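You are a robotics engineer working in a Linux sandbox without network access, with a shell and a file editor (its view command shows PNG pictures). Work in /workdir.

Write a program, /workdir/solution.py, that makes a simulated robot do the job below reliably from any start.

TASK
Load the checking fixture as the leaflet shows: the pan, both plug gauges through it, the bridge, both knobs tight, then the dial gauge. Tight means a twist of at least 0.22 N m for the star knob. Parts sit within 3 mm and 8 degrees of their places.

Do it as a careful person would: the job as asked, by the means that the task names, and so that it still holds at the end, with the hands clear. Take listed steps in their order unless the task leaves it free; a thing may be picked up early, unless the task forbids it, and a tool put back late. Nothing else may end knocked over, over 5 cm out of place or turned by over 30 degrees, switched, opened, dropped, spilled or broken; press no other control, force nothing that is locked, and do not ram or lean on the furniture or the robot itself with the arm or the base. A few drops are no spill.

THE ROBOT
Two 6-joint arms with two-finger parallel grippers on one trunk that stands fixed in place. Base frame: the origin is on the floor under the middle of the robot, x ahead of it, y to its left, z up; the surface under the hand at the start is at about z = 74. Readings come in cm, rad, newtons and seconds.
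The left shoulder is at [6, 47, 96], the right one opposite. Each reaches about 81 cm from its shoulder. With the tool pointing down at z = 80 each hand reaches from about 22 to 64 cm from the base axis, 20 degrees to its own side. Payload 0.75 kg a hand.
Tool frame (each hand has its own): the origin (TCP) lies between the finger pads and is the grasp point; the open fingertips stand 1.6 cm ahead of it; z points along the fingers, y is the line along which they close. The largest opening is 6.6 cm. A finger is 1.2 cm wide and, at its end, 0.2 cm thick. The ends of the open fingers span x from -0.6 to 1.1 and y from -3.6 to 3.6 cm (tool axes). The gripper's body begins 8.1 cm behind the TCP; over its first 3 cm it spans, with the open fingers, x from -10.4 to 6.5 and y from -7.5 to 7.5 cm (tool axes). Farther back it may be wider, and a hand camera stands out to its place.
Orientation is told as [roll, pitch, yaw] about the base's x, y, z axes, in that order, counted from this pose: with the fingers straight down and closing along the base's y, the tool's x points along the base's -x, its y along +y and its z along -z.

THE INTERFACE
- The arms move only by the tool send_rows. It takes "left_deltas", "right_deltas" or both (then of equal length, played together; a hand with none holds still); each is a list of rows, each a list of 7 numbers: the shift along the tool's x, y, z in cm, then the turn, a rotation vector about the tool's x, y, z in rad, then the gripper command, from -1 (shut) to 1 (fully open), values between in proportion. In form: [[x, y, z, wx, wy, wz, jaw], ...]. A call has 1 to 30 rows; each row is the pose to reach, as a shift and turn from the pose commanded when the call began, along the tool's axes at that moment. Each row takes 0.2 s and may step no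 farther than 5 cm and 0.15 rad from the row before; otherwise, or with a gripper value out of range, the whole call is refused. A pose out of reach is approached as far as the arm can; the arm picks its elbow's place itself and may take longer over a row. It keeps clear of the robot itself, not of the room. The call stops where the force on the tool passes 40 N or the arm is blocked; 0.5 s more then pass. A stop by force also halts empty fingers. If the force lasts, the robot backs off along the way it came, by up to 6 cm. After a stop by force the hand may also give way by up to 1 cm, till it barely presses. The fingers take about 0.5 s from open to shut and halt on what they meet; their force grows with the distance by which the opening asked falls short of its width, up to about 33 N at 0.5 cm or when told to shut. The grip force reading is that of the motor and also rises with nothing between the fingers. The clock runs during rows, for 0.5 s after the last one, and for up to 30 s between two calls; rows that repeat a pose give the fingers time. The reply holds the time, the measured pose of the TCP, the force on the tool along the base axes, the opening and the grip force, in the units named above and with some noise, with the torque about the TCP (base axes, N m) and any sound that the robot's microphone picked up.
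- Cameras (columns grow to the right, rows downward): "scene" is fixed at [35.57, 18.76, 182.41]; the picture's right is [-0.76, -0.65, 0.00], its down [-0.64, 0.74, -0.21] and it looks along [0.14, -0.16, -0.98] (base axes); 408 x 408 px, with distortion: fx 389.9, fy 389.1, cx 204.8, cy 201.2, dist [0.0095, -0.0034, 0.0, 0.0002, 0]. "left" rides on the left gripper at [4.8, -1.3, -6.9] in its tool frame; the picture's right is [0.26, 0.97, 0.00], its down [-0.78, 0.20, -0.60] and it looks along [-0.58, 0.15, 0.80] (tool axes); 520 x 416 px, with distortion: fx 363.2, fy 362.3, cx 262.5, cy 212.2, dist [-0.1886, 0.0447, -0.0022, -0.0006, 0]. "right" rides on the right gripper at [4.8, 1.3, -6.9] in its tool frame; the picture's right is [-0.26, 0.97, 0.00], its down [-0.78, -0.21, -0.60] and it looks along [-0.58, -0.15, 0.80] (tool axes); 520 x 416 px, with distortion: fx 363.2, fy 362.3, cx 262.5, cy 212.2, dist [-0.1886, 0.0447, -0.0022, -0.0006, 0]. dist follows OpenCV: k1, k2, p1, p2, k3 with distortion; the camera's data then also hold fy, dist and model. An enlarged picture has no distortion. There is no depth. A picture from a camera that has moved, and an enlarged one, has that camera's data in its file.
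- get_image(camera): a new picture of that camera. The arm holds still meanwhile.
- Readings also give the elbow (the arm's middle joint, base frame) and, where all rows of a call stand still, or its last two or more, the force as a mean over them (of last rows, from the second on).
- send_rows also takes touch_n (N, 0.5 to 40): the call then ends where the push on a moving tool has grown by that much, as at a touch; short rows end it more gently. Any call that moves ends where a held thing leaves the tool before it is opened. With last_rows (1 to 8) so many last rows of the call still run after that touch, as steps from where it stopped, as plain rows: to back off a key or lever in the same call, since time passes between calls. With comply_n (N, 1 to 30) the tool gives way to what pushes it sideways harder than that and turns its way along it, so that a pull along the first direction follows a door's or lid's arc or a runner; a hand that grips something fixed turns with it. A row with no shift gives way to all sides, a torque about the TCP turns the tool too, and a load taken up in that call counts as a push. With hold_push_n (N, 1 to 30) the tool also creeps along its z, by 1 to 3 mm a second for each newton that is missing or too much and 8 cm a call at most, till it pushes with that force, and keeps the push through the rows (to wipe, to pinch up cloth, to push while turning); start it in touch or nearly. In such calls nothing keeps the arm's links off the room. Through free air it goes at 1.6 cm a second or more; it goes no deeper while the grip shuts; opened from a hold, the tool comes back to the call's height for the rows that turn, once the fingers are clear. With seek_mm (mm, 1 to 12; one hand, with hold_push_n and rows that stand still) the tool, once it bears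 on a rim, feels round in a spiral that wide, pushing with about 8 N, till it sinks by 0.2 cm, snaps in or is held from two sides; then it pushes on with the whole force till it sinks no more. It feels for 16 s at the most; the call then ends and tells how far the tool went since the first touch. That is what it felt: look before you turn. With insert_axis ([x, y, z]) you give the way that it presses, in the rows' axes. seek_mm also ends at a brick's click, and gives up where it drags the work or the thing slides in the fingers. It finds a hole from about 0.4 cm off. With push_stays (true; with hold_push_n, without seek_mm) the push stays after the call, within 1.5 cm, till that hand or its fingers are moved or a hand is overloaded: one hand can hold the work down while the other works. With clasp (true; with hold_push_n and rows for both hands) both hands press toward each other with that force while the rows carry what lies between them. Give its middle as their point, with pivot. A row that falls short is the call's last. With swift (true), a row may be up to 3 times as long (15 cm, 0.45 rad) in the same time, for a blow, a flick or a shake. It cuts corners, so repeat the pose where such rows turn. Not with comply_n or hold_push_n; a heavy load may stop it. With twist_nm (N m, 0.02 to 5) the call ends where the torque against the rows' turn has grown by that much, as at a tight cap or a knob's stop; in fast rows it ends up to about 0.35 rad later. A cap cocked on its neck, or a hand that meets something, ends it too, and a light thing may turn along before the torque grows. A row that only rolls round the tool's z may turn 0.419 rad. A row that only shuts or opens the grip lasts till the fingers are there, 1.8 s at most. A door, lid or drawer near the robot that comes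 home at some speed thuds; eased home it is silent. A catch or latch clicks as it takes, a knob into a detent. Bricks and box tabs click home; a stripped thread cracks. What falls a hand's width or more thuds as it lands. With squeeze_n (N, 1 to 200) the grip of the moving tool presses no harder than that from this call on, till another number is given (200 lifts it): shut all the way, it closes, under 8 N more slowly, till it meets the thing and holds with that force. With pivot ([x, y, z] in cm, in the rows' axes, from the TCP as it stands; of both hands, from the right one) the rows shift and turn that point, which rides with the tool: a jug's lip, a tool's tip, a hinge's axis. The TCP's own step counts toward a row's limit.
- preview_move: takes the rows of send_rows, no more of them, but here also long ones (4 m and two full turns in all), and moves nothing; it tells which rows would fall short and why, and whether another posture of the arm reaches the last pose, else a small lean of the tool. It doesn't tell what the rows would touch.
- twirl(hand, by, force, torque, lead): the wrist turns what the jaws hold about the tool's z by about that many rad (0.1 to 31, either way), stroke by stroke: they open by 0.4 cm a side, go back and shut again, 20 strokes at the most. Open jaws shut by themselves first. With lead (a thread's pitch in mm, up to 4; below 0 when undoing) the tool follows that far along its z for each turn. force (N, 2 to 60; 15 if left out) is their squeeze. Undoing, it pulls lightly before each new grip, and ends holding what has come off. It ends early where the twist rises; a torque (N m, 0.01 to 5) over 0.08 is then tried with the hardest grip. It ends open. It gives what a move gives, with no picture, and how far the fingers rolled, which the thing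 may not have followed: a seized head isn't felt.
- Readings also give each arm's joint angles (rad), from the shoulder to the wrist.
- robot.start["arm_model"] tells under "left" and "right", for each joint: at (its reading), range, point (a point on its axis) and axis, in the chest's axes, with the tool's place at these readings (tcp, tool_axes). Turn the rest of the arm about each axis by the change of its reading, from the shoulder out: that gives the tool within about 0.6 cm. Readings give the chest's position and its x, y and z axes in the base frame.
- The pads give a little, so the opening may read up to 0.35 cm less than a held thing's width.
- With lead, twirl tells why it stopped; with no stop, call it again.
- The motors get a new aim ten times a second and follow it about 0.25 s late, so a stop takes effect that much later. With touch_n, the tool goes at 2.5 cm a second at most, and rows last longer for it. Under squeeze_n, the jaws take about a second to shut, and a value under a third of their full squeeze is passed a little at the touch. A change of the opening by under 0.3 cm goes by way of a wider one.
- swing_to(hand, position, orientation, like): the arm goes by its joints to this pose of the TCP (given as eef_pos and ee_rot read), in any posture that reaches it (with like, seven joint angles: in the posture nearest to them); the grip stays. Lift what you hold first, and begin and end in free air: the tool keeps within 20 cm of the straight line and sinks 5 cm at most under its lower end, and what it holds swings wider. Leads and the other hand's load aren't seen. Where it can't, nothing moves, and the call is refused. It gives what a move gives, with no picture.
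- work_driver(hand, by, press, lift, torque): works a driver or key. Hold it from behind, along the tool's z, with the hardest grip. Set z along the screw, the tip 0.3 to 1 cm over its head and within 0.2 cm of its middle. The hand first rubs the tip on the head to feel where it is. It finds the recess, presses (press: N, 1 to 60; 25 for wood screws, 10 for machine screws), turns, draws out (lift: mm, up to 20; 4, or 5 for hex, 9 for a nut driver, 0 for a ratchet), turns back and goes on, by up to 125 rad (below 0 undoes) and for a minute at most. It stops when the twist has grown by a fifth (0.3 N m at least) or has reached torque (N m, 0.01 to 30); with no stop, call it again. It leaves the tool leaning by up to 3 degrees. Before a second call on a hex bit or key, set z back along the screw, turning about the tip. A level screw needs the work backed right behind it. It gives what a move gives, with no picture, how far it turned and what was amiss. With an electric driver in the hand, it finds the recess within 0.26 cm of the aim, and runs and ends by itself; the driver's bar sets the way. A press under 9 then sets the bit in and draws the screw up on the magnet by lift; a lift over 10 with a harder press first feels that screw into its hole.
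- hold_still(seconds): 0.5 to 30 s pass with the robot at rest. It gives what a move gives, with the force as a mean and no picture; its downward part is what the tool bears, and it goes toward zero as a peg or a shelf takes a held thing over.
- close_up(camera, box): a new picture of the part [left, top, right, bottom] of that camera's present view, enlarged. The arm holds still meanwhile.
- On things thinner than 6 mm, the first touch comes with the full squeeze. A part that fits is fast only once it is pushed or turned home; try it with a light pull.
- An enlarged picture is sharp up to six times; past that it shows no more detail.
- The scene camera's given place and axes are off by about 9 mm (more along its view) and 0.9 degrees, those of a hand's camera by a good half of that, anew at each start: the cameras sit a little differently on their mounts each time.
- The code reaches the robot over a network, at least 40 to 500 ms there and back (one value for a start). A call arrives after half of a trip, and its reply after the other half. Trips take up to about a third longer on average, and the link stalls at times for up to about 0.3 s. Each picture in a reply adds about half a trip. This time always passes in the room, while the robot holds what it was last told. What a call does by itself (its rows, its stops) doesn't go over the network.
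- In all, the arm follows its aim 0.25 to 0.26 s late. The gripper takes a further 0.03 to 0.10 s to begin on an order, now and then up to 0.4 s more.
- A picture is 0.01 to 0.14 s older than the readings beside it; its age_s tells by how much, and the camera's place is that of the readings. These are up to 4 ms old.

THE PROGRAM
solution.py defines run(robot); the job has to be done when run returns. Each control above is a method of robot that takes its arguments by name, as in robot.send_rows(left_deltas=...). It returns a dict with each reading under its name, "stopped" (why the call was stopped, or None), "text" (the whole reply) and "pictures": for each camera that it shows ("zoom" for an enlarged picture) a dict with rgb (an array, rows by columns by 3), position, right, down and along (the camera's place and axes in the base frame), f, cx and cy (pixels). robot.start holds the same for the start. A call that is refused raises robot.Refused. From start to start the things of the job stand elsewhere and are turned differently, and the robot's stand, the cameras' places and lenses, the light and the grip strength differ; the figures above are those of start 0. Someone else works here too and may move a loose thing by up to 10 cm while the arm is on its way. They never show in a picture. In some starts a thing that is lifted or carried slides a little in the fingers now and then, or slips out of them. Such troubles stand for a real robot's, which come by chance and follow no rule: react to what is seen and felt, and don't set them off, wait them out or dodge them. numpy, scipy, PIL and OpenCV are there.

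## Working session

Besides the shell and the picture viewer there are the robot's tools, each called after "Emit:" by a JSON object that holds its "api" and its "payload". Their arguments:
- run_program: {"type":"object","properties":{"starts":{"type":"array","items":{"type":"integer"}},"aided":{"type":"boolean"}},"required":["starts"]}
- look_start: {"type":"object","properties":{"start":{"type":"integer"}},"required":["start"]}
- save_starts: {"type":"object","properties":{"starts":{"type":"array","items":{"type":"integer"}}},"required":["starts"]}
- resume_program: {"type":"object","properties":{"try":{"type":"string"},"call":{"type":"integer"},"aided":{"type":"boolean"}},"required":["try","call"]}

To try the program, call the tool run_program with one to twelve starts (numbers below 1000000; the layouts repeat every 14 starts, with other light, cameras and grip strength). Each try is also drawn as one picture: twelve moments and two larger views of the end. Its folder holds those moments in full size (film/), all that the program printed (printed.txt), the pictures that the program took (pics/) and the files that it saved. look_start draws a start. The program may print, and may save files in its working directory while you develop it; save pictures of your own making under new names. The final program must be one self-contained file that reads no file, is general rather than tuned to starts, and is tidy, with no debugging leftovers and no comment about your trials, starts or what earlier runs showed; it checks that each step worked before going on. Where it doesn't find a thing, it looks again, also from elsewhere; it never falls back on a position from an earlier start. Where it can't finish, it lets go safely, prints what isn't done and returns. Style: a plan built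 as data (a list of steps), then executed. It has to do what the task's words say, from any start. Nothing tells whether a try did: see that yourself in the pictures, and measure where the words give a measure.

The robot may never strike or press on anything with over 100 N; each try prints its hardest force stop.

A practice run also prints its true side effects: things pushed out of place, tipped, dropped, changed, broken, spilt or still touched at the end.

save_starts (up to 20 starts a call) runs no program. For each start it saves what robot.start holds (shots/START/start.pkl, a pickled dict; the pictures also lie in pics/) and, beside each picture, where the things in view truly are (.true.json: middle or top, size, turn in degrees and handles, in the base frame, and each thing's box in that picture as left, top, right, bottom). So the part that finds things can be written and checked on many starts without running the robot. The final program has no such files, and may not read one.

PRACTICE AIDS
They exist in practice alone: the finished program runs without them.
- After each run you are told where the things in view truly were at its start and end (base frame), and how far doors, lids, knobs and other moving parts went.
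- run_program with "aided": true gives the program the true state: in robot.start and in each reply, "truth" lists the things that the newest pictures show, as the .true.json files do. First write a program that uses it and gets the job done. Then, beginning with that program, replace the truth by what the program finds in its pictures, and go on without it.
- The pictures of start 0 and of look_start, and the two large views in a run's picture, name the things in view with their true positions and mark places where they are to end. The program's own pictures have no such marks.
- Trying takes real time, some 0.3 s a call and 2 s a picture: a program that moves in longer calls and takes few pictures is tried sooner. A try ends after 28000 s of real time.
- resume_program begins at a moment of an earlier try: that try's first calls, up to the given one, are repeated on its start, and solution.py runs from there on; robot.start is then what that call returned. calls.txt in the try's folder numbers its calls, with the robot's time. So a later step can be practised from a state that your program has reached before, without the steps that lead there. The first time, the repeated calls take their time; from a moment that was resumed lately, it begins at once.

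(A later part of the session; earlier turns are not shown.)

```bash
cd /workdir; cat dev/off.py; cat dev/sub.py; cat /tmp/t.py; cat b.sh
```

```text
import sys; sys.path.insert(0,'/workdir/dev')
from util import *

for f in sorted(glob.glob('/workdir/src/*.py'))+['/workdir/dev/hook.py']: exec(compile(open(f).read(),f,'exec'))
_src=open('/workdir/dev/shapefit.py').read()
exec(_src[_src.index('from scipy.spatial import cKD'):].replace('def overlay','def overlay2'))
class _S: n=0; t=0
SPY=_S(); LOGF=sys.stdout
def ld(p): return U(open('/workdir/runs/'+p,'rb')).load()
def P(f): return '/workdir/'+f if '.' in f else f'/workdir/src/{f}.py'
def sub(f,a,b,n=1):
    f=P(f); s=open(f).read(); assert a in s,(f,a); open(f,'w').write(s.replace(a,b) if n==0 else s.replace(a,b,n))
def cut(f,a,b,new):
    f=P(f); s=open(f).read(); i=s.index(a); j=s.index(b,i) if b else len(s); open(f,'w').write(s[:i]+new+s[j:])
exec(open('/workdir/dev/off.py').read())
def log(*a): pass
def stray_brass(views, body, scene):
    shown = []
    for view in views:
        view = view.at_grain(15.0, body.middle)
        rays, brass = view.rays(view.pixels()).reshape(-1, 3), view.like[MAT["yellow"]].ravel() > 0.5
        dark = cast([body], view.eye, rays)[1] == MAT["black"]
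        shown += list(brass[dark][cast([body] + scene + view.arms, view.eye, rays[dark])[2] == 0])
    return sum(shown) / (len(shown) + 30)
FLIP=turned(np.eye(4),np.pi*EX,1.39*EZ)
half=int(sys.argv[1]); rows=[]
fs=[f for n in ('inspect','locate','check_unmoved','wayleft') for f in sorted(glob.glob(f'/workdir/runs/03[5-9]_*/dbg/*_{n}.pkl'))]
for f in fs[half::2]:
    c,L,a=ld(f.split('runs/')[1]); what=f[36:-4]
    part=a[0] if what=='locate' else c.seated[a[1]] if what=='wayleft' else a[1]
    if part.kind is not KNOB: continue
    views=L[-1:] if what=='check_unmoved' else L[-len(a[2]):] if what=='locate' else L[-2:]; scene=c.besides(part)
    if what=='locate': c.anchor(views)
    s=refine(part,views,scene,levels=(1,2.2,7) if what=='inspect' else (2.2,7)); good=part.local; tilt=np.degrees(np.arccos(min(1,good[2,2])))
    t0=time.time(); b=stray_brass(views,part,scene); t0=time.time()-t0
    w=bw=0
    if tilt>45:
        part.local=good@FLIP; w=refine(part,views,scene); bw=stray_brass(views,part,scene)
    print(f[14:26],f[31:35],what,f'tilt {tilt:4.0f} right {s:.2f} {b:.3f} wrong {w:.2f} {bw:.3f} ms {t0*1e3:.0f}',flush=True)
#!/bin/bash
# dev build: b.sh [main]
cd /workdir; cat src/*.py dev/hook.py ${1:-exp/main.py} > solution.py; python3 -m py_compile solution.py && OMP_NUM_THREADS=1 python3 -c "import solution"
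```

```bash
cd /workdir; cat src/g_cell.py; cat src/c_things.py
```

```text
# ---------------------------------------------------------------- the cell: looking, finding, travelling
LOOSE = (BRIDGE, PAN, ROUND_PLUG, SQUARE_PLUG, KNOB, KNOB, DIAL)
CAMERA_DOUBT = (0.1, 0.1, 0.1, 0.003, 0.003, 0.003)


def lens_of(picture):
    """A camera's data, with the size of its pictures and its colour cast."""
    chroma = View(picture["rgb"], 1.0, (0, 0), None).chroma.reshape(-1, 2)
    greys = chroma[np.abs(chroma).max(1) < max(0.25, np.quantile(np.abs(chroma).max(1), 0.2))]
    data = {key: value for key, value in picture.items() if key != "rgb"}
    return data | {"size": np.array(picture["rgb"].shape[1::-1]), "tint": np.median(greys, 0)}


class Cell:
    """What is known of the bench, with the means to learn more and to move the arms over it."""

    def __init__(self, robot):
        self.robot = robot
        self.lenses = {name: lens_of(picture) for name, picture in robot.start["pictures"].items()}
        self.overhead = Body(None, camera_pose(self.lenses["scene"]))
        self.arms = [Arm(robot, name) for name in HANDS]
        self.stand = Thing(STAND)
        self.place_stand(margin=3.0)
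        self.things, self.fixture = [self.stand], None
        self.false_leads, self.failed_grips, self.last_alarm = [], [], np.zeros(3)

    def place_stand(self, margin):
        left, right = (arm.shoulder for arm in self.arms)
        self.stand.local = pose(frame(EZ, left - right), (left + right) / 2 + margin * EX)

    def other(self, arm):
        return self.arms[arm is self.arms[0]]

    def nearest_arm(self, point):
        return min(self.arms, key=lambda arm: np.linalg.norm(arm.shoulder - point))

    def besides(self, *things):
        return [t for t in self.things if t not in things]

    def obstacles(self):
        return self.things + [Body(BENCH)]

    # pictures
    def look(self, arm, point=None, span=None):
        """A view from an arm's camera (None: from overhead), enlarged to span cm about a point if one is given."""
        name, camera = (arm.name, arm.camera) if arm else ("scene", Body(parent=self.overhead))
        lens = self.lenses[name]
        corner, size = np.zeros(2), lens["size"]
        if point is not None:
            p = apply(inv(camera.pose), point)
            depth = max(p[2], 1.0)
            spread = min(p[:2] @ p[:2] / depth ** 2, 1.5)
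            distortion = 1 + lens["dist"][0] * spread + lens["dist"][1] * spread ** 2
            uv = p[:2] / depth * distortion * lens["f"] + [lens["cx"], lens["cy"]]
            size = np.round(size * np.clip(span * lens["f"] / depth / size[1], 1 / 6, 1))
            corner = np.clip(np.round(uv - size / 2), 0, lens["size"] - size)
        box = [int(n) for n in (*corner, *(corner + size))]
        zoom = self.robot.close_up(camera=name, box=box)["pictures"]["zoom"]
        arms = [b for a in self.arms for b in (a.bodies()[:2] if a is arm else a.bodies())]
        return View(zoom["rgb"], zoom["f"], (zoom["cx"] - 0.5, zoom["cy"] - 0.5), camera, lens["tint"], arms)

    def anchor(self, views, *others):
        """Corrects the cameras of views by what they show of the fixture, and of other things in known places."""
        for view in views:
            fit([(view, body) for body in (self.fixture, *others)], self.things, {view.camera: CAMERA_DOUBT})
        return views

    def viewpoints(self, arm, target, distances, slopes):
        """Postures that show the arm's camera a target above the fingers: joint angles, eyes and costs, roll last."""
        turns, rolls = np.arange(18) * np.pi / 9, np.arange(12) * np.pi / 6
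        far, slope, turn, roll = np.meshgrid(distances, np.radians(slopes), turns, rolls, indexing="ij")
        angles = np.stack([turn, np.pi / 2 + slope, roll], -1).reshape(-1, 3)
        cameras = np.tile(np.eye(4), (len(angles), 1, 1))
        cameras[:, :3, :3] = Rotation.from_euler("ZYZ", angles).as_matrix()
        cameras[:, :3, 3] = target - cameras[:, :3, 2] * far.reshape(-1, 1)
        tools = cameras @ pose(rot(-0.25 * EX)) @ inv(arm.mount)
        return arm.joints(tools).reshape(-1, 12, 6), cameras[::12, :3, 3], arm.strain(tools).reshape(-1, 12)

    def go_and_see(self, arm, body, distances, slopes, unlike=(), toward=None, room=2.5):
        """Takes an arm's camera to where it sees a body well, from another side than the eyes in unlike do."""
        target = body.middle
        postures, eyes, cost = self.viewpoints(arm, target, distances, slopes)
        cost += sum(0.12 * np.abs(postures - q).max(-1) for q in (arm.q, arm.q if toward is None else toward))
        postures, cost = postures[np.arange(len(cost)), cost.argmin(1)], cost.min(1)
        for eye in unlike:
            cost += 2.0 * (unit(eyes - target) @ unit(eye - target)) ** 4
        points = apply(body.pose, body.shape.points[::1 + len(body.shape.points) // 60])
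        screens = self.besides(body) + self.other(arm).bodies()
        best, least = None, np.inf
        for i in np.argsort(cost):
            if cost[i] >= least:
                break
            if (self.room(arm, postures[i], self.obstacles()) < 2.5
                    or self.room(arm, postures[i], self.reach_of(self.other(arm)), room) < room):
                continue
            hidden = cast(screens, eyes[i], unit(points - eyes[i]))[0] < np.linalg.norm(points - eyes[i], axis=1) - 0.3
            if cost[i] + 2.5 * hidden.mean() < least:
                best, least = postures[i], cost[i] + 2.5 * hidden.mean()
        if best is not None and np.abs(best - arm.q).max() > 0.06:
            self.travel(arm, best, give_way=self.other(arm).held is body)
            arm.rest()
        return best is not None

    # travelling
    def reach_of(self, arm):
        return arm.bodies() + ([arm.held] if arm.held else [])

    def room(self, arm, q, obstacles, most=3.0):
        """How near an arm in a posture, and what it holds, come to obstacles."""
        movers = arm.bodies(q)
        if arm.held:
            movers.append(Body(arm.held.shape, arm.tool_at(q) @ inv(arm.tool.pose) @ arm.held.pose))
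        return room_between(movers, [b for b in obstacles if b is not arm.held], most)

    def way(self, arm, goal, obstacles):
        """A path of joint angles to a goal that clears the obstacles and rises no higher than need be."""
        count = int(np.abs((goal - arm.q) * [60, 60, 40, 20, 20, 12]).sum() / 4) + 2
        line = np.linspace(arm.q, goal, count)
        heights = np.array([arm.tool_at(q)[2, 3] for q in line]) - TABLE
        order = np.argsort(np.arange(count) * 0.618 % 1)
        for margin in (2.2, 1.2, 0.3):
            for floor in (0, 6, 9, 12, 15, 19, 24, 30, 38):
                path = [arm.raised(q, max(0.0, floor - h)) for q, h in zip(line, heights)]
                if all(self.room(arm, path[i], obstacles, margin) >= margin for i in order):
                    return [*path, goal]
        raise Trouble(f"the {arm.name} arm finds no free way")

    def travel(self, arm, goal, give_way=False):
        """Takes an arm to a posture; the other arm makes way unless this one is to."""
        other = self.other(arm)
        if not arm.aim_known:
            if self.room(arm, arm.q, self.obstacles(), 6.0) < 6.0:
                arm.glide([arm.raised(arm.q, 6.0)])
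            arm.renew_aim()
        path = self.way(arm, goal, self.obstacles() + (self.reach_of(other) if give_way else []))
        if not give_way and any(self.room(arm, q, self.reach_of(other), 3.5) < 3.5 for q in path):
            self.park(other)
        arm.glide(path, 0.7 if arm.held else 1.0)

    def park(self, arm):
        """Takes an arm out to its own side, off the bench's working area."""
        side = np.sign(arm.shoulder[1])
        q = arm.chain.inverse(pose(rot(EZ * side * 1.1) @ np.diag([-1.0, 1, -1]), (16.5, 67 * side, TABLE + 28)))
        if np.abs(q - arm.q).max() > 0.1:
            self.travel(arm, q, give_way=True)

    # finding
    def sightings(self, kind, overview, arm, propped=False):
        """Follows up the clues to a kind of thing in an overview: for each a closer view, a score and a pose."""
        for cue, anchor, size in kind.cues:
            span = 2 * (kind.shape.radius + np.linalg.norm(kind.shape.centre - anchor) + kind.leeway)
            for uv in clues(overview, self.things, cue, size, 8 if cue == "odd" and size < 3 else 3):
                spot = overview.on_level(uv, TABLE + anchor[2])
                view = self.look(arm, spot, span)
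                yield view, *search(kind, [view], self.things, view.project(spot), anchor, propped)

    def find(self, kind, overview, arm=None):
        """Takes note of the best sighting of a kind of thing that an overview leads to. Tells whether there is one."""
        best, found = SEEN, []
        for propped in (False, True) if kind in (PAN, BRIDGE) else (False,):
            for view, score, place in self.sightings(kind, overview, arm, propped) if best < LIKELY else ():
                thing = Thing(kind, place)
                score -= 0.1 * sum(k is kind and np.linalg.norm(at - thing.middle) < 3 for k, at in self.false_leads)
                if score > best and is_new(thing, view, self.things):
                    best, found = score, [thing]
                if best > SURE:
                    break
        self.things += found
        return bool(found)

    def missing(self):
        kinds = [LEAFLET, RACK, *LOOSE]
        for thing in self.things:
            if thing.kind in kinds:
                kinds.remove(thing.kind)
        return kinds

    def overviews(self):
        """Views of the bench, each a greater effort than the one before, with the arm that took it (None: overhead)."""
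        yield self.look(None), None
        for arm in self.arms:
            self.park(arm)
        yield self.look(None), None
        middle = self.fixture.pose[1, 3] if self.fixture else 0.0
        lanes = middle + np.array([0, -24, 24, -48, 48])
        for y, x in product(lanes, (34, 60)):
            yield self.look(None, np.array([x, y, TABLE]), 36.0), None
        for y, x in product(lanes, (40, 60, 21)):
            spot = np.array([x, y, TABLE])
            arm = self.nearest_arm(spot)
            if self.go_and_see(arm, Body(KNOB.shape, pose(p=spot)), (28, 34), (45, 60, 75)):
                yield self.look(arm), arm

    def survey(self, needed=LOOSE):
        """Looks for the parts that aren't accounted for, until the needed kinds are."""
        for overview, arm in self.overviews():
            for kind in self.missing():
                self.find(kind, overview, arm)
            if not any(kind in needed for kind in self.missing()):
                return
        raise Trouble("can't find the " + " and the ".join(kind.name for kind in self.missing()))

    def find_fixture(self):
        """Finds the fixture and what stands by it. All places are counted from the fixture as it is found here."""
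        for arm in sorted(self.arms, key=lambda a: -abs(a.tool.pose[1, 3])):
            self.park(arm)
        for overview, arm in self.overviews():
            fits = [register(view, place, 3.0) for view, _, place in self.sightings(FIXTURE, overview, arm)]
            score, fixture, _ = best_of(fits + [(0.0, None, None)])
            if score > SEEN:
                break
        else:
            raise Trouble("can't find the fixture")
        self.things, self.fixture = [self.stand, fixture], fixture
        self.overhead.local = register(self.look(None, fixture.middle, 38.0), fixture.pose, 1e-3)[2]
        overview = self.look(None)
        for kind in self.missing():
            self.find(kind, overview)

    # calibrating
    def sight(self, arm, rough):
        """Learns an arm's errors from a look at the fixture and at its own fingers. Tells whether the look was good."""
        view, fixture = self.look(arm), self.fixture
        handle = Body(None, arm.camera.pose)
        arm.tool.attach(handle)
        start, tried, coarse = handle.local, [], view.shrunk(6)
        for roll in (-0.07, 0.0, 0.07) if rough else ():
            handle.local = start @ pose(rot(EZ * roll))
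            (u, v), score = slide(coarse, [fixture], self.things, 20)
            tried.append((score, handle.local @ pose(rot(np.array([v, -u, 0]) / coarse.f * 0.9))))
        handle.local = best_of(tried + [(0.0, start)])[1]
        for by, reaches in ((6, (5, 3)), (3, (6, 4)), (1, (6, 4, 3)))[0 if rough else 1:]:
            told = fit([(view.shrunk(by), fixture)], self.things, {handle: (3, 3, 3, 0.1, 0.1, 0.1)}, reaches)
        good = agreement([view], fixture, self.things) > SEEN
        if good:
            arm.sightings.append((arm.reading, handle.local, weigh(told, [0.02] * 3 + [0.001] * 3)))
        if good and not rough:
            fingers = [b for b in view.arms if b.parent is arm.tool]
            free = {arm.camera: (0.5, 0.5, 0.5, 0.01, 0.01, 0.01)}
            for by in (3, 1):
                told = fit([(view.shrunk(by), f) for f in fingers], self.things, free, (6, 4))
            if min(agreement([view], f, self.things) for f in fingers) > SEEN:
                arm.sightings.append((None, arm.camera.local, weigh(told, [0.03] * 3 + [0.003] * 3)))
        arm.calibrate()
        return good

    def calibrate(self, hand):
        """Shows a hand's camera the fixture from postures as unlike as may be."""
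        arm = self.arms[HANDS.index(hand)]
        postures, _, cost = self.viewpoints(arm, self.fixture.middle, (24, 30), (40, 55, 72))
        postures, taken, good = postures[cost < 0.6], [], 0
        scale = np.array([2, 1, 1, 1, 1.5, 0.6])
        while good < 7:
            if len(taken) >= 14 or not len(postures):
                raise Trouble(f"the {arm.name} hand's camera doesn't make out the fixture")
            if taken:
                merit = np.min([np.linalg.norm((postures - q) * scale, axis=1) for q in taken], 0)
                merit -= 0.15 * np.abs(postures - arm.q).max(1)
            else:
                merit = -np.abs(postures[:, [3, 5]]).sum(1)
            q = postures[merit.argmax()]
            postures = np.delete(postures, merit.argmax(), 0)
            if self.room(arm, q, self.obstacles(), 7.0) >= (7.0 if good < 2 else 4.0):
                self.travel(arm, q)
                arm.rest()
                taken.append(q)
                good += self.sight(arm, rough=good < 3)
        self.place_stand(margin=0.0 if self.other(arm).sightings else 3.0)


# ---------------------------------------------------------------- the things of the job
TABLE, BENCH_HALF = 74.0, 65.0                      # the fixture is bolted to the middle of the bench
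ROUND_AT, SQUARE_AT = (-2.8, 4.5), (2.8, -4.5)      # the bushes, and the holes in the pan
STUD_Y, BUSH_TOP, POST_TOP, STUD_TOP = 10.6, 3.18, 6.0, 8.6
PAN_FLOOR, BRIDGE_TOP = 0.2, 1.2
PIN = [(0.48, 0), (0.6, 0.12), (0.6, 1.2)]          # profile of a plug gauge's pin
PAD = np.array([0.3, 0.0, 1.0])                     # middle of the fingertips' pads in the tool frame
SIDES = (-1, 1)


def square(profile):
    return [(r, r, z) for r, z in profile]


def block(material, x, y, z):
    return [(material, np.array([[a, b, c] for a in x for b in y for c in z], float))]


def fixture_pieces():
    top = 1.98
    pieces = slab("blue", [(8.14, 13.945, 0), (8.14, 13.945, top - 0.06), (8.08, 13.885, top)])
    pieces += lathe("green", [(1.27, top), (1.27, BUSH_TOP)], ROUND_AT) + disc("hole", 0.635, BUSH_TOP, ROUND_AT)
    pieces += slab("yellow", square([(1.29, top), (1.29, BUSH_TOP)]), SQUARE_AT)
    pieces += patch("hole", 0.635, BUSH_TOP, SQUARE_AT)
    for i in SIDES:
        pieces += lathe("black", [(0.98, top), (0.98, POST_TOP)], (0, i * STUD_Y))
        pieces += lathe("steel", [(0.39, POST_TOP), (0.39, STUD_TOP - 0.2), (0.3, STUD_TOP)], (0, i * STUD_Y))
        pieces += lathe("steel", [(0.855, top), (0.855, BUSH_TOP)], (3.0 * i, 5.0 * i))
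        for j in SIDES:
            pieces += lathe("any", [(0.43, top), (0.43, top + 0.1)], (6.805 * i, 12.505 * j))
            for at in ((5.57 * i, 4.8 * j), (2.6 * i, 8.07 * j)):
                pieces += lathe("steel", [(0.49, top), (0.49, 3.82), (0.17, 4.8)], at)
    return pieces


def rack_pieces():
    pieces = slab("wood", [(6.49, 9.475, 0), (6.49, 9.475, 1.6)])
    pieces += lathe("black", [(0.87, 1.6), (0.87, 5.6)], (3.0, -5.5)) + disc("hole", 0.5, 5.6, (3.0, -5.5))
    pieces += disc("hole", 0.66, 1.6, (-3.5, 6.47)) + patch("hole", 0.685, 1.6, (-3.5, 0.0))
    for y in (0.48, 6.48):
        pieces += lathe("steel", [(0.33, 1.6), (0.33, 2.2)], (3.0, y))
    for i in SIDES:
        for j in SIDES:
            pieces += lathe("any", [(0.43, 1.6), (0.43, 1.7)], (5.6 * i, 8.59 * j))
    return pieces


def leaflet_pieces():
    return [("white", np.array([[x, 21.1 * i, z] for x, z in ((0, 0), (15.3, 26.6), (20.5, 0)) for i in SIDES]))]


def stand_pieces():
    """The stand that the arms are mounted on, counted from midway between the shoulders."""
    return block("any", (-26, 12), (-59, 59), (-22, -12.7))


def pan_pieces():
    pieces = slab("steel", [(4.85, 7.35, 0), (4.85, 7.35, PAN_FLOOR)])
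    for i in SIDES:
        for x, y in (((4.85 * i, 5.0 * i), (-7.5, 7.5)), ((-5.0, 5.0), (7.35 * i, 7.5 * i))):
            pieces += block("any", x, y, (0, 2.797)) + block("rim", x, y, (2.797, 2.8))
    for layer, (material, r) in enumerate((("green", 1.185), ("steel", 0.865), ("any", 0.635)), 1):
        pieces += disc(material, r, PAN_FLOOR, ROUND_AT, layer)
    for layer, (material, r) in enumerate((("yellow", 1.145), ("steel", 0.835), ("any", 0.645)), 1):
        pieces += patch(material, r, PAN_FLOOR, SQUARE_AT, layer)
    return pieces


def round_plug_pieces():
    return lathe("steel", PIN) + lathe("green", [(0.83, 1.2), (0.892, 1.27), (0.892, 4.3), (0.8, 4.4)])


def square_plug_pieces():
    return slab("steel", square(PIN)) + slab("yellow", square([(0.824, 1.2), (0.824, 4.33), (0.76, 4.4)]))


def bridge_pieces():
    pieces = slab("orange", [(1.295, 12.2, 0.015), (1.295, 12.2, BRIDGE_TOP - 0.015)])
    for y, r in ((-STUD_Y, 0.44), (0, 0.41), (STUD_Y, 0.44)):
        pieces += disc("hole", r, BRIDGE_TOP - 0.015, (0, y)) + disc("hole", r, 0.012, (0, y))
    return pieces


def knob_pieces():
    def grip(r):
        return [(r - 0.18, 0.8), (r, 0.96), (r, 1.86), (r - 0.1, 1.98)]
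    pieces = lathe("brass", [(0.853, 0), (0.853, 0.8)]) + lathe("black", grip(1.537))
    pieces += disc("hole", 0.44, 1.98) + disc("hole", 0.44, -0.003)
    for a in np.arange(6) * np.pi / 3:
        pieces += lathe("black", grip(0.705), (0.995 * np.cos(a), 0.995 * np.sin(a)))
    return pieces


def dial_pieces():
    stem = [(0.1, 0), (0.2, 0.18), (0.2, 1.8), (0.29, 1.8), (0.4, 1.9), (0.4, 3.78), (0.7, 3.78), (0.7, 4.38)]
    case = [(1.955, 4.38), (2.1, 4.525), (2.1, 5.865), (1.965, 6.0)]
    return lathe("steel", stem) + lathe("black", case) + disc("white", 1.914, 6.0)


def finger_pieces(side):
    """A finger as stacked sections (z, x from, x to, y from, y to), y counted from its tip's inner edge."""
    sections = [(1.583, -0.185, 0.818, 0.0, 0.175), (-3.0, -1.87, 1.72, 0.482, 2.23), (-3.7, -2.15, 1.85, 0.53, 2.5),
                (-4.6, -2.5, 2.62, 0.68, 2.65), (-5.2, -2.7, 2.73, 0.72, 2.72), (-7.3, -2.0, 2.3, 0.75, 2.75)]
    rings = [[[x, side * y, z] for x in (x0, x1) for y in (y0, y1)] for z, x0, x1, y0, y1 in sections]
    return [("finger", np.array(a + b)) for a, b in zip(rings, rings[1:])]


FINGERS = {side: Shape(finger_pieces(side), 0.2) for side in SIDES}
PALM = Shape(block("any", (-2.1, 2.1), (-7.5, 7.5), (-10.2, -8.0))
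             + block("any", (-4.0, 3.6), (-3.6, 3.6), (-22, -8.5))
             + block("any", (-11.3, -4.0), (-2.6, 2.6), (-14.0, -9.3))
             + block("any", (2.1, 5.2), (-1.8, 1.8), (-8.9, -7.9)), 1.0)
LENS = Shape(block("any", (-1.5, 1.5), (-0.8, 0.8), (-2.1, -0.5)), 0.4)     # in the camera's frame
FOREARM = Shape(block("any", (-3.5, 3.5), (-4.5, 4.5), (-32, 2)), 1.5)
BENCH = Shape(block("any", (-30, 120), (-110, 110), (TABLE - 30, TABLE)), 60.0)


def spins(count, span=2 * np.pi):
    return np.array([pose(rot(EZ * a)) for a in np.arange(count) * span / count])


def tilted(degrees):
    return pose(rot(EY * np.radians(degrees)))


def attitudes(tilts, count, span=2 * np.pi):
    """A part's axis at these tilts, pointing in count ways (fewer where it is steep)."""
    return [s @ tilted(tilt) for tilt in tilts for s in spins(max(1, round(count * np.sin(np.radians(tilt)))), span)]


class Kind:
    """A sort of thing: its shape, and what it takes to find it.

    cues are (paint, the point of the thing that it marks, its size); tries are the attitudes to search;
    grain is how many pixels to the cm that search needs, and leeway how far from its cue the thing may be;
    mixups are the moves that leave most of its outline as it is."""

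    def __init__(self, name, shape, cues, tries, grain, leeway, flat=False, mixups=()):
        self.name, self.shape, self.cues, self.tries = name, shape, cues, tries
        self.grain, self.leeway, self.flat, self.mixups = grain, leeway, flat, mixups


def on_end(count, span):
    """A part upright and upside down, turned in count ways."""
    return [s @ tilted(tilt) for tilt in (0, 180) for s in spins(count, span)]


HALF_TURN = spins(2)[1:]
STAND = Kind("robot's stand", Shape(stand_pieces(), 1.5), cues=[], tries=[], grain=1.0, leeway=0.0)
FIXTURE = Kind("fixture", Shape(fixture_pieces(), 0.3), cues=[("blue", (0, 0, 2), 7.0)],
               tries=spins(60), grain=1.5, leeway=4.0, flat=True, mixups=HALF_TURN)
RACK = Kind("rack", Shape(rack_pieces(), 0.3), cues=[("wood", (0, 0, 1.6), 5.0)],
            tries=spins(48), grain=1.8, leeway=4.0, flat=True, mixups=HALF_TURN)
LEAFLET = Kind("leaflet", Shape(leaflet_pieces(), 0.6), cues=[("print", (7.6, 0, 13.3), 12.0)],
               tries=pose(rot(-EZ * 0.5)) @ spins(12, 1.09), grain=1.0, leeway=16.0, flat=True)
PAN = Kind("pan", Shape(pan_pieces(), 0.25),
           cues=[("odd", (0, 0, 1.4), 6.0), ("green", (*ROUND_AT, 0.2), 1.0), ("yellow", (*SQUARE_AT, 0.2), 1.0)],
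           tries=spins(48), grain=2.0, leeway=3.5, flat=True, mixups=HALF_TURN)
BRIDGE = Kind("bridge", Shape(bridge_pieces(), 0.2), cues=[("orange", (0, 0, 0.6), 7.0)],
              tries=spins(45, np.pi), grain=2.5, leeway=4.0, flat=True, mixups=[pose(p=i * STUD_Y * EY) for i in SIDES])
ROUND_PLUG = Kind("round plug gauge", Shape(round_plug_pieces(), 0.2), cues=[("green", (0, 0, 2.8), 0.8)],
                  tries=attitudes((0, 45, 90, 135, 180), 16), grain=7.0, leeway=0.9)
SQUARE_PLUG = Kind("square plug gauge", Shape(square_plug_pieces(), 0.2), cues=[("yellow", (0, 0, 2.8), 0.8)],
                   tries=attitudes((45, 90, 135), 16) + on_end(5, np.pi / 2), grain=7.0, leeway=0.9)
KNOB = Kind("star knob", Shape(knob_pieces(), 0.2), cues=[("odd", (0, 0, 1.4), 1.0)],
            tries=attitudes((45, 90, 135), 12) + on_end(3, np.pi / 3), grain=7.0, leeway=1.5)
DIAL = Kind("dial gauge", Shape(dial_pieces(), 0.2), cues=[("odd", (0, 0, 5.0), 1.0)],
            tries=attitudes((0, 22, 45, 67, 90, 120, 150, 180), 20), grain=5.5, leeway=2.4)
KILOS = {PAN: 0.4, BRIDGE: 0.2, DIAL: 0.15}        # of the parts whose weight matters
```

```bash
cd /workdir; cat src/i_work.py
```

```text
# ---------------------------------------------------------------- picking and placing
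# the ways that a part may have swung in the fingers
SWINGS = [0 * EY] + [side * turn for turn in (0.08 * EX, 0.3 * EY, 0.6 * EY, EY) for side in SIDES]


def top_of(body):
    return apply(body.pose, body.shape.points)[:, 2].max()


def laid_flat(body):
    return pose(frame(EZ, body.pose[:3, 1]), [*body.middle[:2], TABLE])


class Handler(Cell):
    """Picks parts up and puts them where they belong."""

    def forget(self, part, why):
        self.things.remove(part)
        raise Trouble(f"the {part.kind.name} {why}")

    def close_looks(self, arm, part, toward=None):
        """Views of a part from two sides."""
        other, size, views = self.other(arm), part.shape.radius, []
        if room_between([part], other.bodies(), 18.0) < 18.0:
            self.park(other)
        arm.opening = OPEN
        distances = 0.6 * size + np.array([18, 24])
        for _ in range(2):
            if self.go_and_see(arm, part, distances, (40, 55, 70, 85), [v.eye for v in views], toward):
                views.append(self.look(arm, part.middle, 2 * size + 7))
        return views

    def inspect(self, arm, part, toward=None):
        """Settles where a part lies, from close looks."""
        views = self.close_looks(arm, part, toward)
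        if not views:
            self.forget(part, "is out of the hands' sight")
        scene, anchor = self.besides(part), part.kind.cues[0][1]
        spot = apply(part.pose, anchor)
        found = [(refine(part, views, scene, level_ground=part.kind.flat), part.local)]
        for propped, order in product((False, True) if part.kind.flat else (False,), (views, views[::-1])):
            if not part.kind.flat or best_of(found)[0] < LIKELY:
                found.append(search(part.kind, order, scene, order[0].project(spot), anchor, propped))
        score, part.local = best_of(found)
        if part.kind.flat and room_between([part], scene, 0.6) < 0.6:
            found.append((refine(part, views, scene, levels=(2.2, 7)) - 0.06, part.local))
            score, part.local = best_of(found)
        elif part.kind.flat:
            part.local = laid_flat(part)
            score = refine(part, views, scene, levels=(2.2, 7), level_ground=True)
        if score < SEEN:
            self.false_leads.append((part.kind, spot))
            self.forget(part, "isn't where it was")

    def rise(self, arm, by):
        arm.glide(arm.column(arm.tool.pose, PAD, np.linspace(0, by, 6)[1:]), 0.3)

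    def check_unmoved(self, arm, part):
        """A last look before the fingers go down. It isn't heeded where its last alarm has just proved false."""
        scene = self.besides(part)
        for camera in (arm, None):
            view, twin = self.look(camera, part.middle, 2 * part.shape.radius + 6), Thing(part.kind, part.pose)
            score = refine(twin, [view], scene, levels=(3, 7))
            if score > SEEN - 0.05 and np.linalg.norm(twin.middle - part.middle) < (0.4 if camera else 1.0):
                return
        if np.linalg.norm(part.middle - self.last_alarm) > 0.3:
            self.last_alarm = part.middle
            self.rise(arm, 6.0)
            self.forget(part, "has moved")

    def take_hold(self, arm, part, goal, width, opening):
        """Lowers the open fingers round a part, and shuts them."""
        clear = top_of(part) - apply(goal, PAD)[2] + 3.2
        arm.opening = min(opening, OPEN)
        self.travel(arm, arm.solve(shifted(goal, EZ * clear), PAD, arm.joints(goal)))
        arm.glide(arm.column(goal, PAD, [clear, clear - 1.2]), 0.25)
        arm.rest()
        self.check_unmoved(arm, part)
        arm.glide(arm.column(goal, PAD, np.linspace(clear - 1.6, 0.9, 4)), 0.15)
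        arm.glide(arm.column(goal, PAD, [0.5, 0.1]), 0.08)
        above = arm.settle(goal, PAD)
        if above < 0.5:
            arm.set_jaws(0.0)
        if above >= 0.5 or arm.width < EMPTY or abs(arm.width + 0.1 - width) > 0.6:
            arm.set_jaws(opening)
            self.rise(arm, clear)
            self.failed_grips.append(goal)
            raise Trouble(f"the fingers didn't get hold of the {part.kind.name}")

    def pick(self, route, choice):
        arm, part = self.arms[choice[1]], route.part
        self.take_hold(arm, part, route.tool(choice), route.widths[choice[3]], route.openings[choice])
        closing, ideal = arm.tool.pose[:3, 1], part.pose @ route.hold(choice)
        part.local = turned(part.local, np.cross(ideal[:3, 1], closing), apply(ideal, PAD))
        part.local = shifted(part.local, closing * (closing @ (apply(arm.tool.pose, PAD) - apply(ideal, PAD))))
        part.attach(arm.grip)
        arm.held = part
        try:
            self.draw_out(arm)
        except Trouble:
            if arm.width >= EMPTY:
                self.failed_grips.append(route.tool(choice))
                self.release(arm, route.openings[choice])
            raise
        self.gauge_grip(arm, None)

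    def draw_out(self, arm):
        """Lifts what the hand has just gripped; from under an overhang it is first drawn out at a slant."""
        def lifts(way):
            return np.array([pose(p=way * far) for far in np.linspace(0.6, 3.6, 6)])

        def freedom(way):
            snags = sum(room_between([Body(b.shape, lift @ b.pose) for b in movers], walls, 0.0) for lift in lifts(way))
            strain = min(arm.strain(lifts(way) @ arm.tool.pose).max(), 20)
            return snags + 0.4 * (way[2] == 1) + 0.2 * way[2] - 0.1 * strain
        movers, walls = [arm.held] + fingers_of(arm.tool, arm.width), self.besides(arm.held)
        way = max((turn[:3, 2] for turn in attitudes((0, 20, 40, 60), 12)), key=freedom)
        if way[2] < 1:
            arm.glide(arm.joints(lifts(way) @ arm.tool.pose), 0.12)
        self.rise(arm, 4.5)

    def gauge_grip(self, arm, watcher):
        """Finds how the held part truly sits, seen by its own hand and by a watcher (None: from overhead).

        Tells whether it was made out."""
        part, scene = arm.held, self.things
        arm.rest()
        if arm.width < EMPTY:
            raise Trouble(f"the {part.kind.name} has slipped out")
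        reckoned = arm.tool.local
        views = [self.look(arm), self.look(watcher, part.middle - EZ, 2 * part.shape.radius + 6)]
        free = {views[1].camera: CAMERA_DOUBT, arm.tool: (0.05, 0.05, 0.05, 0.002, 0.002, 0.002)}
        ground = [(v, self.fixture) for v in views + [self.look(watcher, self.fixture.middle, 30.0)]] if watcher else []
        if ground:
            fit(ground, scene, free, (8, 4))
        tried = []
        for levels, doubt, turn in [((5,), 0.1, 0 * EY)] + [((1, 2.2, 5), 1.0, turn) for turn in SWINGS]:
            arm.grip.local = pose(rot(turn), PAD)
            for level in levels:
                fit([(v.at_grain(part.kind.grain * level, part.middle), part) for v in views], scene,
                    {arm.grip: doubt * np.array([0.5, 0.1, 0.5, 0.1, 0.3, 0.1])}, (5, 3))
            shift, swing = gap(arm.grip.local, pose(p=PAD))
            tried.append((agreement(views, part, scene) - min(0.1 * shift + 0.4 * swing, 0.1), arm.grip.local))
            if len(tried) > 1 and best_of(tried)[0] > LIKELY:
                break
        arm.grip.local = best_of(tried)[1]
        fit(ground + [(v, part) for v in views], scene, free | {arm.grip: (0.1, 0.1, 0.1, 0.02, 0.02, 0.02)}, (4, 3))
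        made_out = agreement(views, part, scene) > SEEN + min(0.3 * gap(arm.grip.local, np.eye(4))[1], 0.1)
        if made_out:
            part.attach(None)
        arm.tool.local, arm.grip.local = reckoned, pose(p=PAD)
        part.attach(arm.grip)
        return made_out

    def press_down(self, arm, goal, point, entry, lever):
        """Lowers a held part step by step, feeling round where it bears on something too soon.

        Returns how far above its goal it comes to rest."""
        def height():
            return (apply(arm.tool.pose, point) - apply(goal, point))[2]
        start, lowest, stalls, extra = arm.q, height(), 0, np.zeros(6)
        while lowest > -0.15 and stalls < (2 if lowest < 0.2 else 18 if entry else 4):
            radius = 0.05 * np.sqrt(max(stalls - 2, 0))
            spiral = radius * np.array([np.cos(1.2 * stalls), np.sin(1.2 * stalls), np.sin(0.8 * stalls)])
            aim = shifted(goal, [*spiral[:2], np.clip(height() - 0.3 * (stalls == 0), 0, entry)])
            q = arm.solve(turned(aim, EZ * spiral[2] / max(lever, 2), apply(aim, point)), point, lever=lever)
            extra = np.clip(0.7 * extra + 0.5 * (q - arm.q), -0.012, 0.012) * arm.WRIST * (stalls > 0)
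            q[:3] = start[0], arm.raised(arm.q, -min(0.22 + 0.12 * stalls, 0.55))[1], start[2]
            if not arm.urge(q + extra, arm.SHOULDER + 0.6 * arm.WRIST):
                break
            stalls, lowest = (0, height()) if height() < lowest - 0.1 else (stalls + 1, lowest)
        return height()

    def release(self, arm, opening):
        part = arm.held
        arm.rest()
        part.attach(None)
        arm.held = None
        arm.set_jaws(opening)
        self.rise(arm, top_of(part) - apply(arm.tool.pose, PAD)[2] + 3.2)

    def post_watcher(self, arm, eyes):
        """Sets the other hand to watch a held part from the side, if it can, but not from where these eyes are."""
        other, across = self.other(arm), unit(np.cross(arm.tool.pose[:3, 1], EZ))
        eyes = eyes + [arm.held.middle + side * across + 0.3 * EZ for side in SIDES]
        try:
            return other if self.go_and_see(other, arm.held, (30, 38, 46), (18, 30, 45), eyes, room=8.0) else None
        except Trouble:
            return None

    def bring(self, arm, seat, aside):
        """Carries the held part over its next place, and makes sure of how it sits in the hand.

        Returns the part's pose there, whether that is its seat, how far the jaws may open there, and who watches."""
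        part, handling, last, eyes = arm.held, HANDLING[arm.held.kind], None, []
        for _ in range(6):
            route = Route(self, part, seat, aside or len(eyes) > 2)
            choice = route.first()
            if choice is None:
                raise Trouble(f"there is no way on with the {part.kind.name} as it is held")
            final, goal = choice[0] == 0, route.tool(choice)
            target, entry = goal @ inv(arm.tool.pose) @ part.pose, handling.entry * final
            if last is not None and gap(target, last)[0] < 1.0 and gap(target, last)[1] < 0.6:
                return target, final, route.openings[choice], watcher
            hover = entry + 2.6 + 0.2 * part.shape.radius
            self.travel(arm, arm.solve(shifted(goal, EZ * hover), PAD, arm.joints(shifted(goal, EZ * entry))))
            watcher = self.post_watcher(arm, eyes) if final else None
            last = target
            if not self.gauge_grip(arm, watcher) and final:
                last, eyes = None, eyes + [self.other(arm).camera.pose[:3, 3]]
        raise Trouble(f"the {part.kind.name} doesn't stay put in the hand")

    def put(self, arm, seat, aside):
        """Puts the held part into its seat, or down for another grip. Tells whether it went to the seat."""
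        part, handling = arm.held, HANDLING[arm.held.kind]
        target, final, opening, watcher = self.bring(arm, seat, aside)
        entry, lever, free = handling.entry * final, handling.lever, True

        def at_entry():
            inside = inv(arm.tool.pose) @ part.pose
            return shifted(target, EZ * entry) @ inv(inside), inside[:3, 3]

        def askew():
            goal, point = at_entry()
            off = rotvec(arm.tool_at(arm.solve(goal, point, lever=lever))[:3, :3] @ goal[:3, :3].T)
            return np.linalg.norm(off * [1, 1, lever > 1])

        for turn in range(6):
            if free:
                goal, point = at_entry()
                if askew() > 0.012:
                    arm.glide([arm.solve(shifted(goal, EZ * 2.4), point, arm.joints(goal))], 0.3)
                arm.glide(arm.column(goal, point, [2.0, 1.0], lever), 0.15)
                if final and self.gauge_grip(arm, watcher) and askew() > 0.05 + 0.03 * turn:
                    continue
                arm.trim(*at_entry(), 0.12 if final else 0.3, lever)
            goal, point = at_entry()
            above = self.press_down(arm, shifted(goal, -EZ * entry), point, entry, lever)
            if above < 0.42 * entry or not final:
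                self.release(arm, opening)
                if final:
                    self.locate(part, target, [arm, None] + [watcher] * bool(watcher))
                return final
            self.rise(arm, entry + 2.0 - above)
            self.gauge_grip(arm, watcher)
            free = part.lowest > target[2, 3] + entry
        if free:
            self.put(arm, seat, aside=True)
        else:
            self.release(arm, opening)
        raise Trouble(f"the {part.kind.name} won't go in")

    def locate(self, part, target, cameras):
        """Finds a part anew near its target: with the cameras as they stand, else by going closer."""
        scene = self.besides(part)
        views = self.anchor([self.look(camera, part.middle, 2 * part.shape.radius + 7) for camera in cameras])
        found = [(refine(part, views, scene, levels=(2.2, 4, 7)) - 0.08, part.local)]
        part.local = target
        found.append((refine(part, views, scene, levels=(7,), doubt=0.05), part.local))
        score, part.local = best_of(found)
        if score < SEEN:
            self.inspect(self.nearest_arm(part.middle), part)

    # parts that can't be picked up where they lie
    def slides(self, part, turns, offsets, holds):
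        """How a part could slide so that one of its holds comes into the open and nearer to an arm, best first.

        Each slide is a way, how far beside the part's middle it is pushed, and a length."""
        def slid(way, offset, length):
            spread = part.shape.radius / 2
            rate = length / (spread ** 2 + offset ** 2)
            swung = turned(part.pose, -EZ * rate * offset, part.middle)
            return Body(part.shape, shifted(swung, way * rate * spread ** 2 + 0.3 * EZ))

        def ease(body):
            points = apply(body.pose, holds)
            free = np.min([b.shape.distance(apply(inv(b.pose), points + EZ * up)) - up / 2
                           for b in walls for up in (0, 9)], 0)
            far = np.min([np.linalg.norm((points - arm.shoulder)[:, :2], axis=1) for arm in self.arms], 0)
            return (np.minimum(free, 4.5) - 0.4 * np.maximum(far - 54, 0)).max()
        lying, walls, found = slid(EX, 0, 0), self.besides(part), []
        tight, here = room_between([lying], walls, 0.3) - 0.2, ease(lying)
        for way, offset in product(unit(turns[:, :3, 0] * [1, 1, 0]), offsets):
            for length in np.arange(2, 10 + part.shape.radius * (offset == 0), 2):
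                body = slid(way, offset, length)
                if room_between([body], walls, 0.3) < tight:
                    break
                found.append((ease(body) - here - 0.08 * length, way, offset, length))
        return [move for gain, *move in sorted(found, key=lambda p: -p[0]) if gain > 0.3]

    def free_line(self, arm, lines, costs, opening, part):
        """The easiest of the lines of tool poses that begin clear of a part and keep the hand off all else."""
        costs, walls = costs + arm.strain(lines).max(1), self.besides(part)
        for i in np.argsort(costs)[:min(np.isfinite(costs).sum(), 40)]:
            hands = [fingers_of(Body(None, tool), opening) + arm.bulk(Body(None, tool)) for tool in lines[i]]
            if (room_between(hands[0], [part, Body(BENCH)], 0.15) >= 0.15
                    and all(room_between(hand, walls, 0.15) >= 0.15 for hand in hands)):
                return lines[i]
        return None

    def drag(self, part):
        """Slides a part over the bench, held wherever it can be. Tells whether there was a way to."""
        handling = HANDLING[part.kind]
        grips, widths, costs = (np.array(column) for column in zip(*handling.drags))
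        tools, opening = (part.pose @ handling.alike[:, None] @ grips).reshape(-1, 4, 4), widths[0] + 1.2
        fits = [room_between(fingers_of(Body(None, tool), opening), self.obstacles(), 0.15) >= 0.15 for tool in tools]
        tools, costs = tools[fits, None], np.tile(costs, len(handling.alike))[fits]
        slides = self.slides(part, part.pose @ spins(36), [0], [part.shape.centre])
        for (way, _, length), arm in product(slides, self.arms):
            steps = np.array([pose(p=way * s) for s in np.linspace(0, length, 8)])
            line = self.free_line(arm, steps @ tools, costs, opening, part)
            if line is not None:
                self.take_hold(arm, part, line[0], widths[0], opening)
                part.attach(arm.grip)
                arm.held = part
                try:
                    arm.glide(arm.joints(steps[1:] @ shifted(arm.tool.pose, 0.2 * EZ)), 0.12)
                finally:
                    self.release(arm, opening)
                    part.local = laid_flat(part)
                return True
        return False

    def shove(self, part):
        """Pushes a part over the bench with shut fingers. Tells whether there was a way to."""
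        tips = np.array([0.3, 0, 1.6])
        hands = np.array([s @ grip_at(0 * EZ, EY, lean) @ pose(p=PAD - tips)
                          for s in spins(24) for lean in range(-56, 57, 8)])
        offsets = part.shape.radius * np.array([0, 0.4, -0.4, 0.8, -0.8] if part.kind.flat else [0])
        holds = [part.shape.centre] + [apply(grip, PAD) for grip, _, _ in HANDLING[part.kind].drags[::20]]
        slides = self.slides(part, part.pose @ spins(4) if part.kind.flat else spins(36), offsets, holds)
        for (way, offset, length), height, arm in product(slides, (part.lowest + 0.7, top_of(part) - 0.9), self.arms):
            through = part.middle + offset * np.cross(EZ, way)
            behind = 30 - cast([part], through - 30 * way, way[None])[0][0]
            if not np.isfinite(behind):
                continue
            touch = (through - way * behind) * [1, 1, 0] + EZ * height
            steps = np.array([[pose(p=touch + way * s) for s in np.linspace(-run_up, min(length, 10) - 0.4, 6)]
                              for run_up in (1.2, 2.2)])
            lines = (steps @ hands[:, None, None]).reshape(-1, 6, 4, 4)
            line = self.free_line(arm, lines, hands[:, 2, 2].repeat(2), 0.0, part)
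            if line is not None:
                arm.opening = 0.0
                self.travel(arm, arm.solve(shifted(line[0], 7 * EZ), tips, arm.joints(line[0])))
                self.check_unmoved(arm, part)
                arm.glide(arm.column(line[0], tips, [5, 3, 1.5, 0.3]), 0.15)
                arm.settle(line[0], tips)
                self.things.remove(part)
                arm.glide(arm.joints(line), 0.1)
                self.rise(arm, 7.0)
                return True
        return False
```

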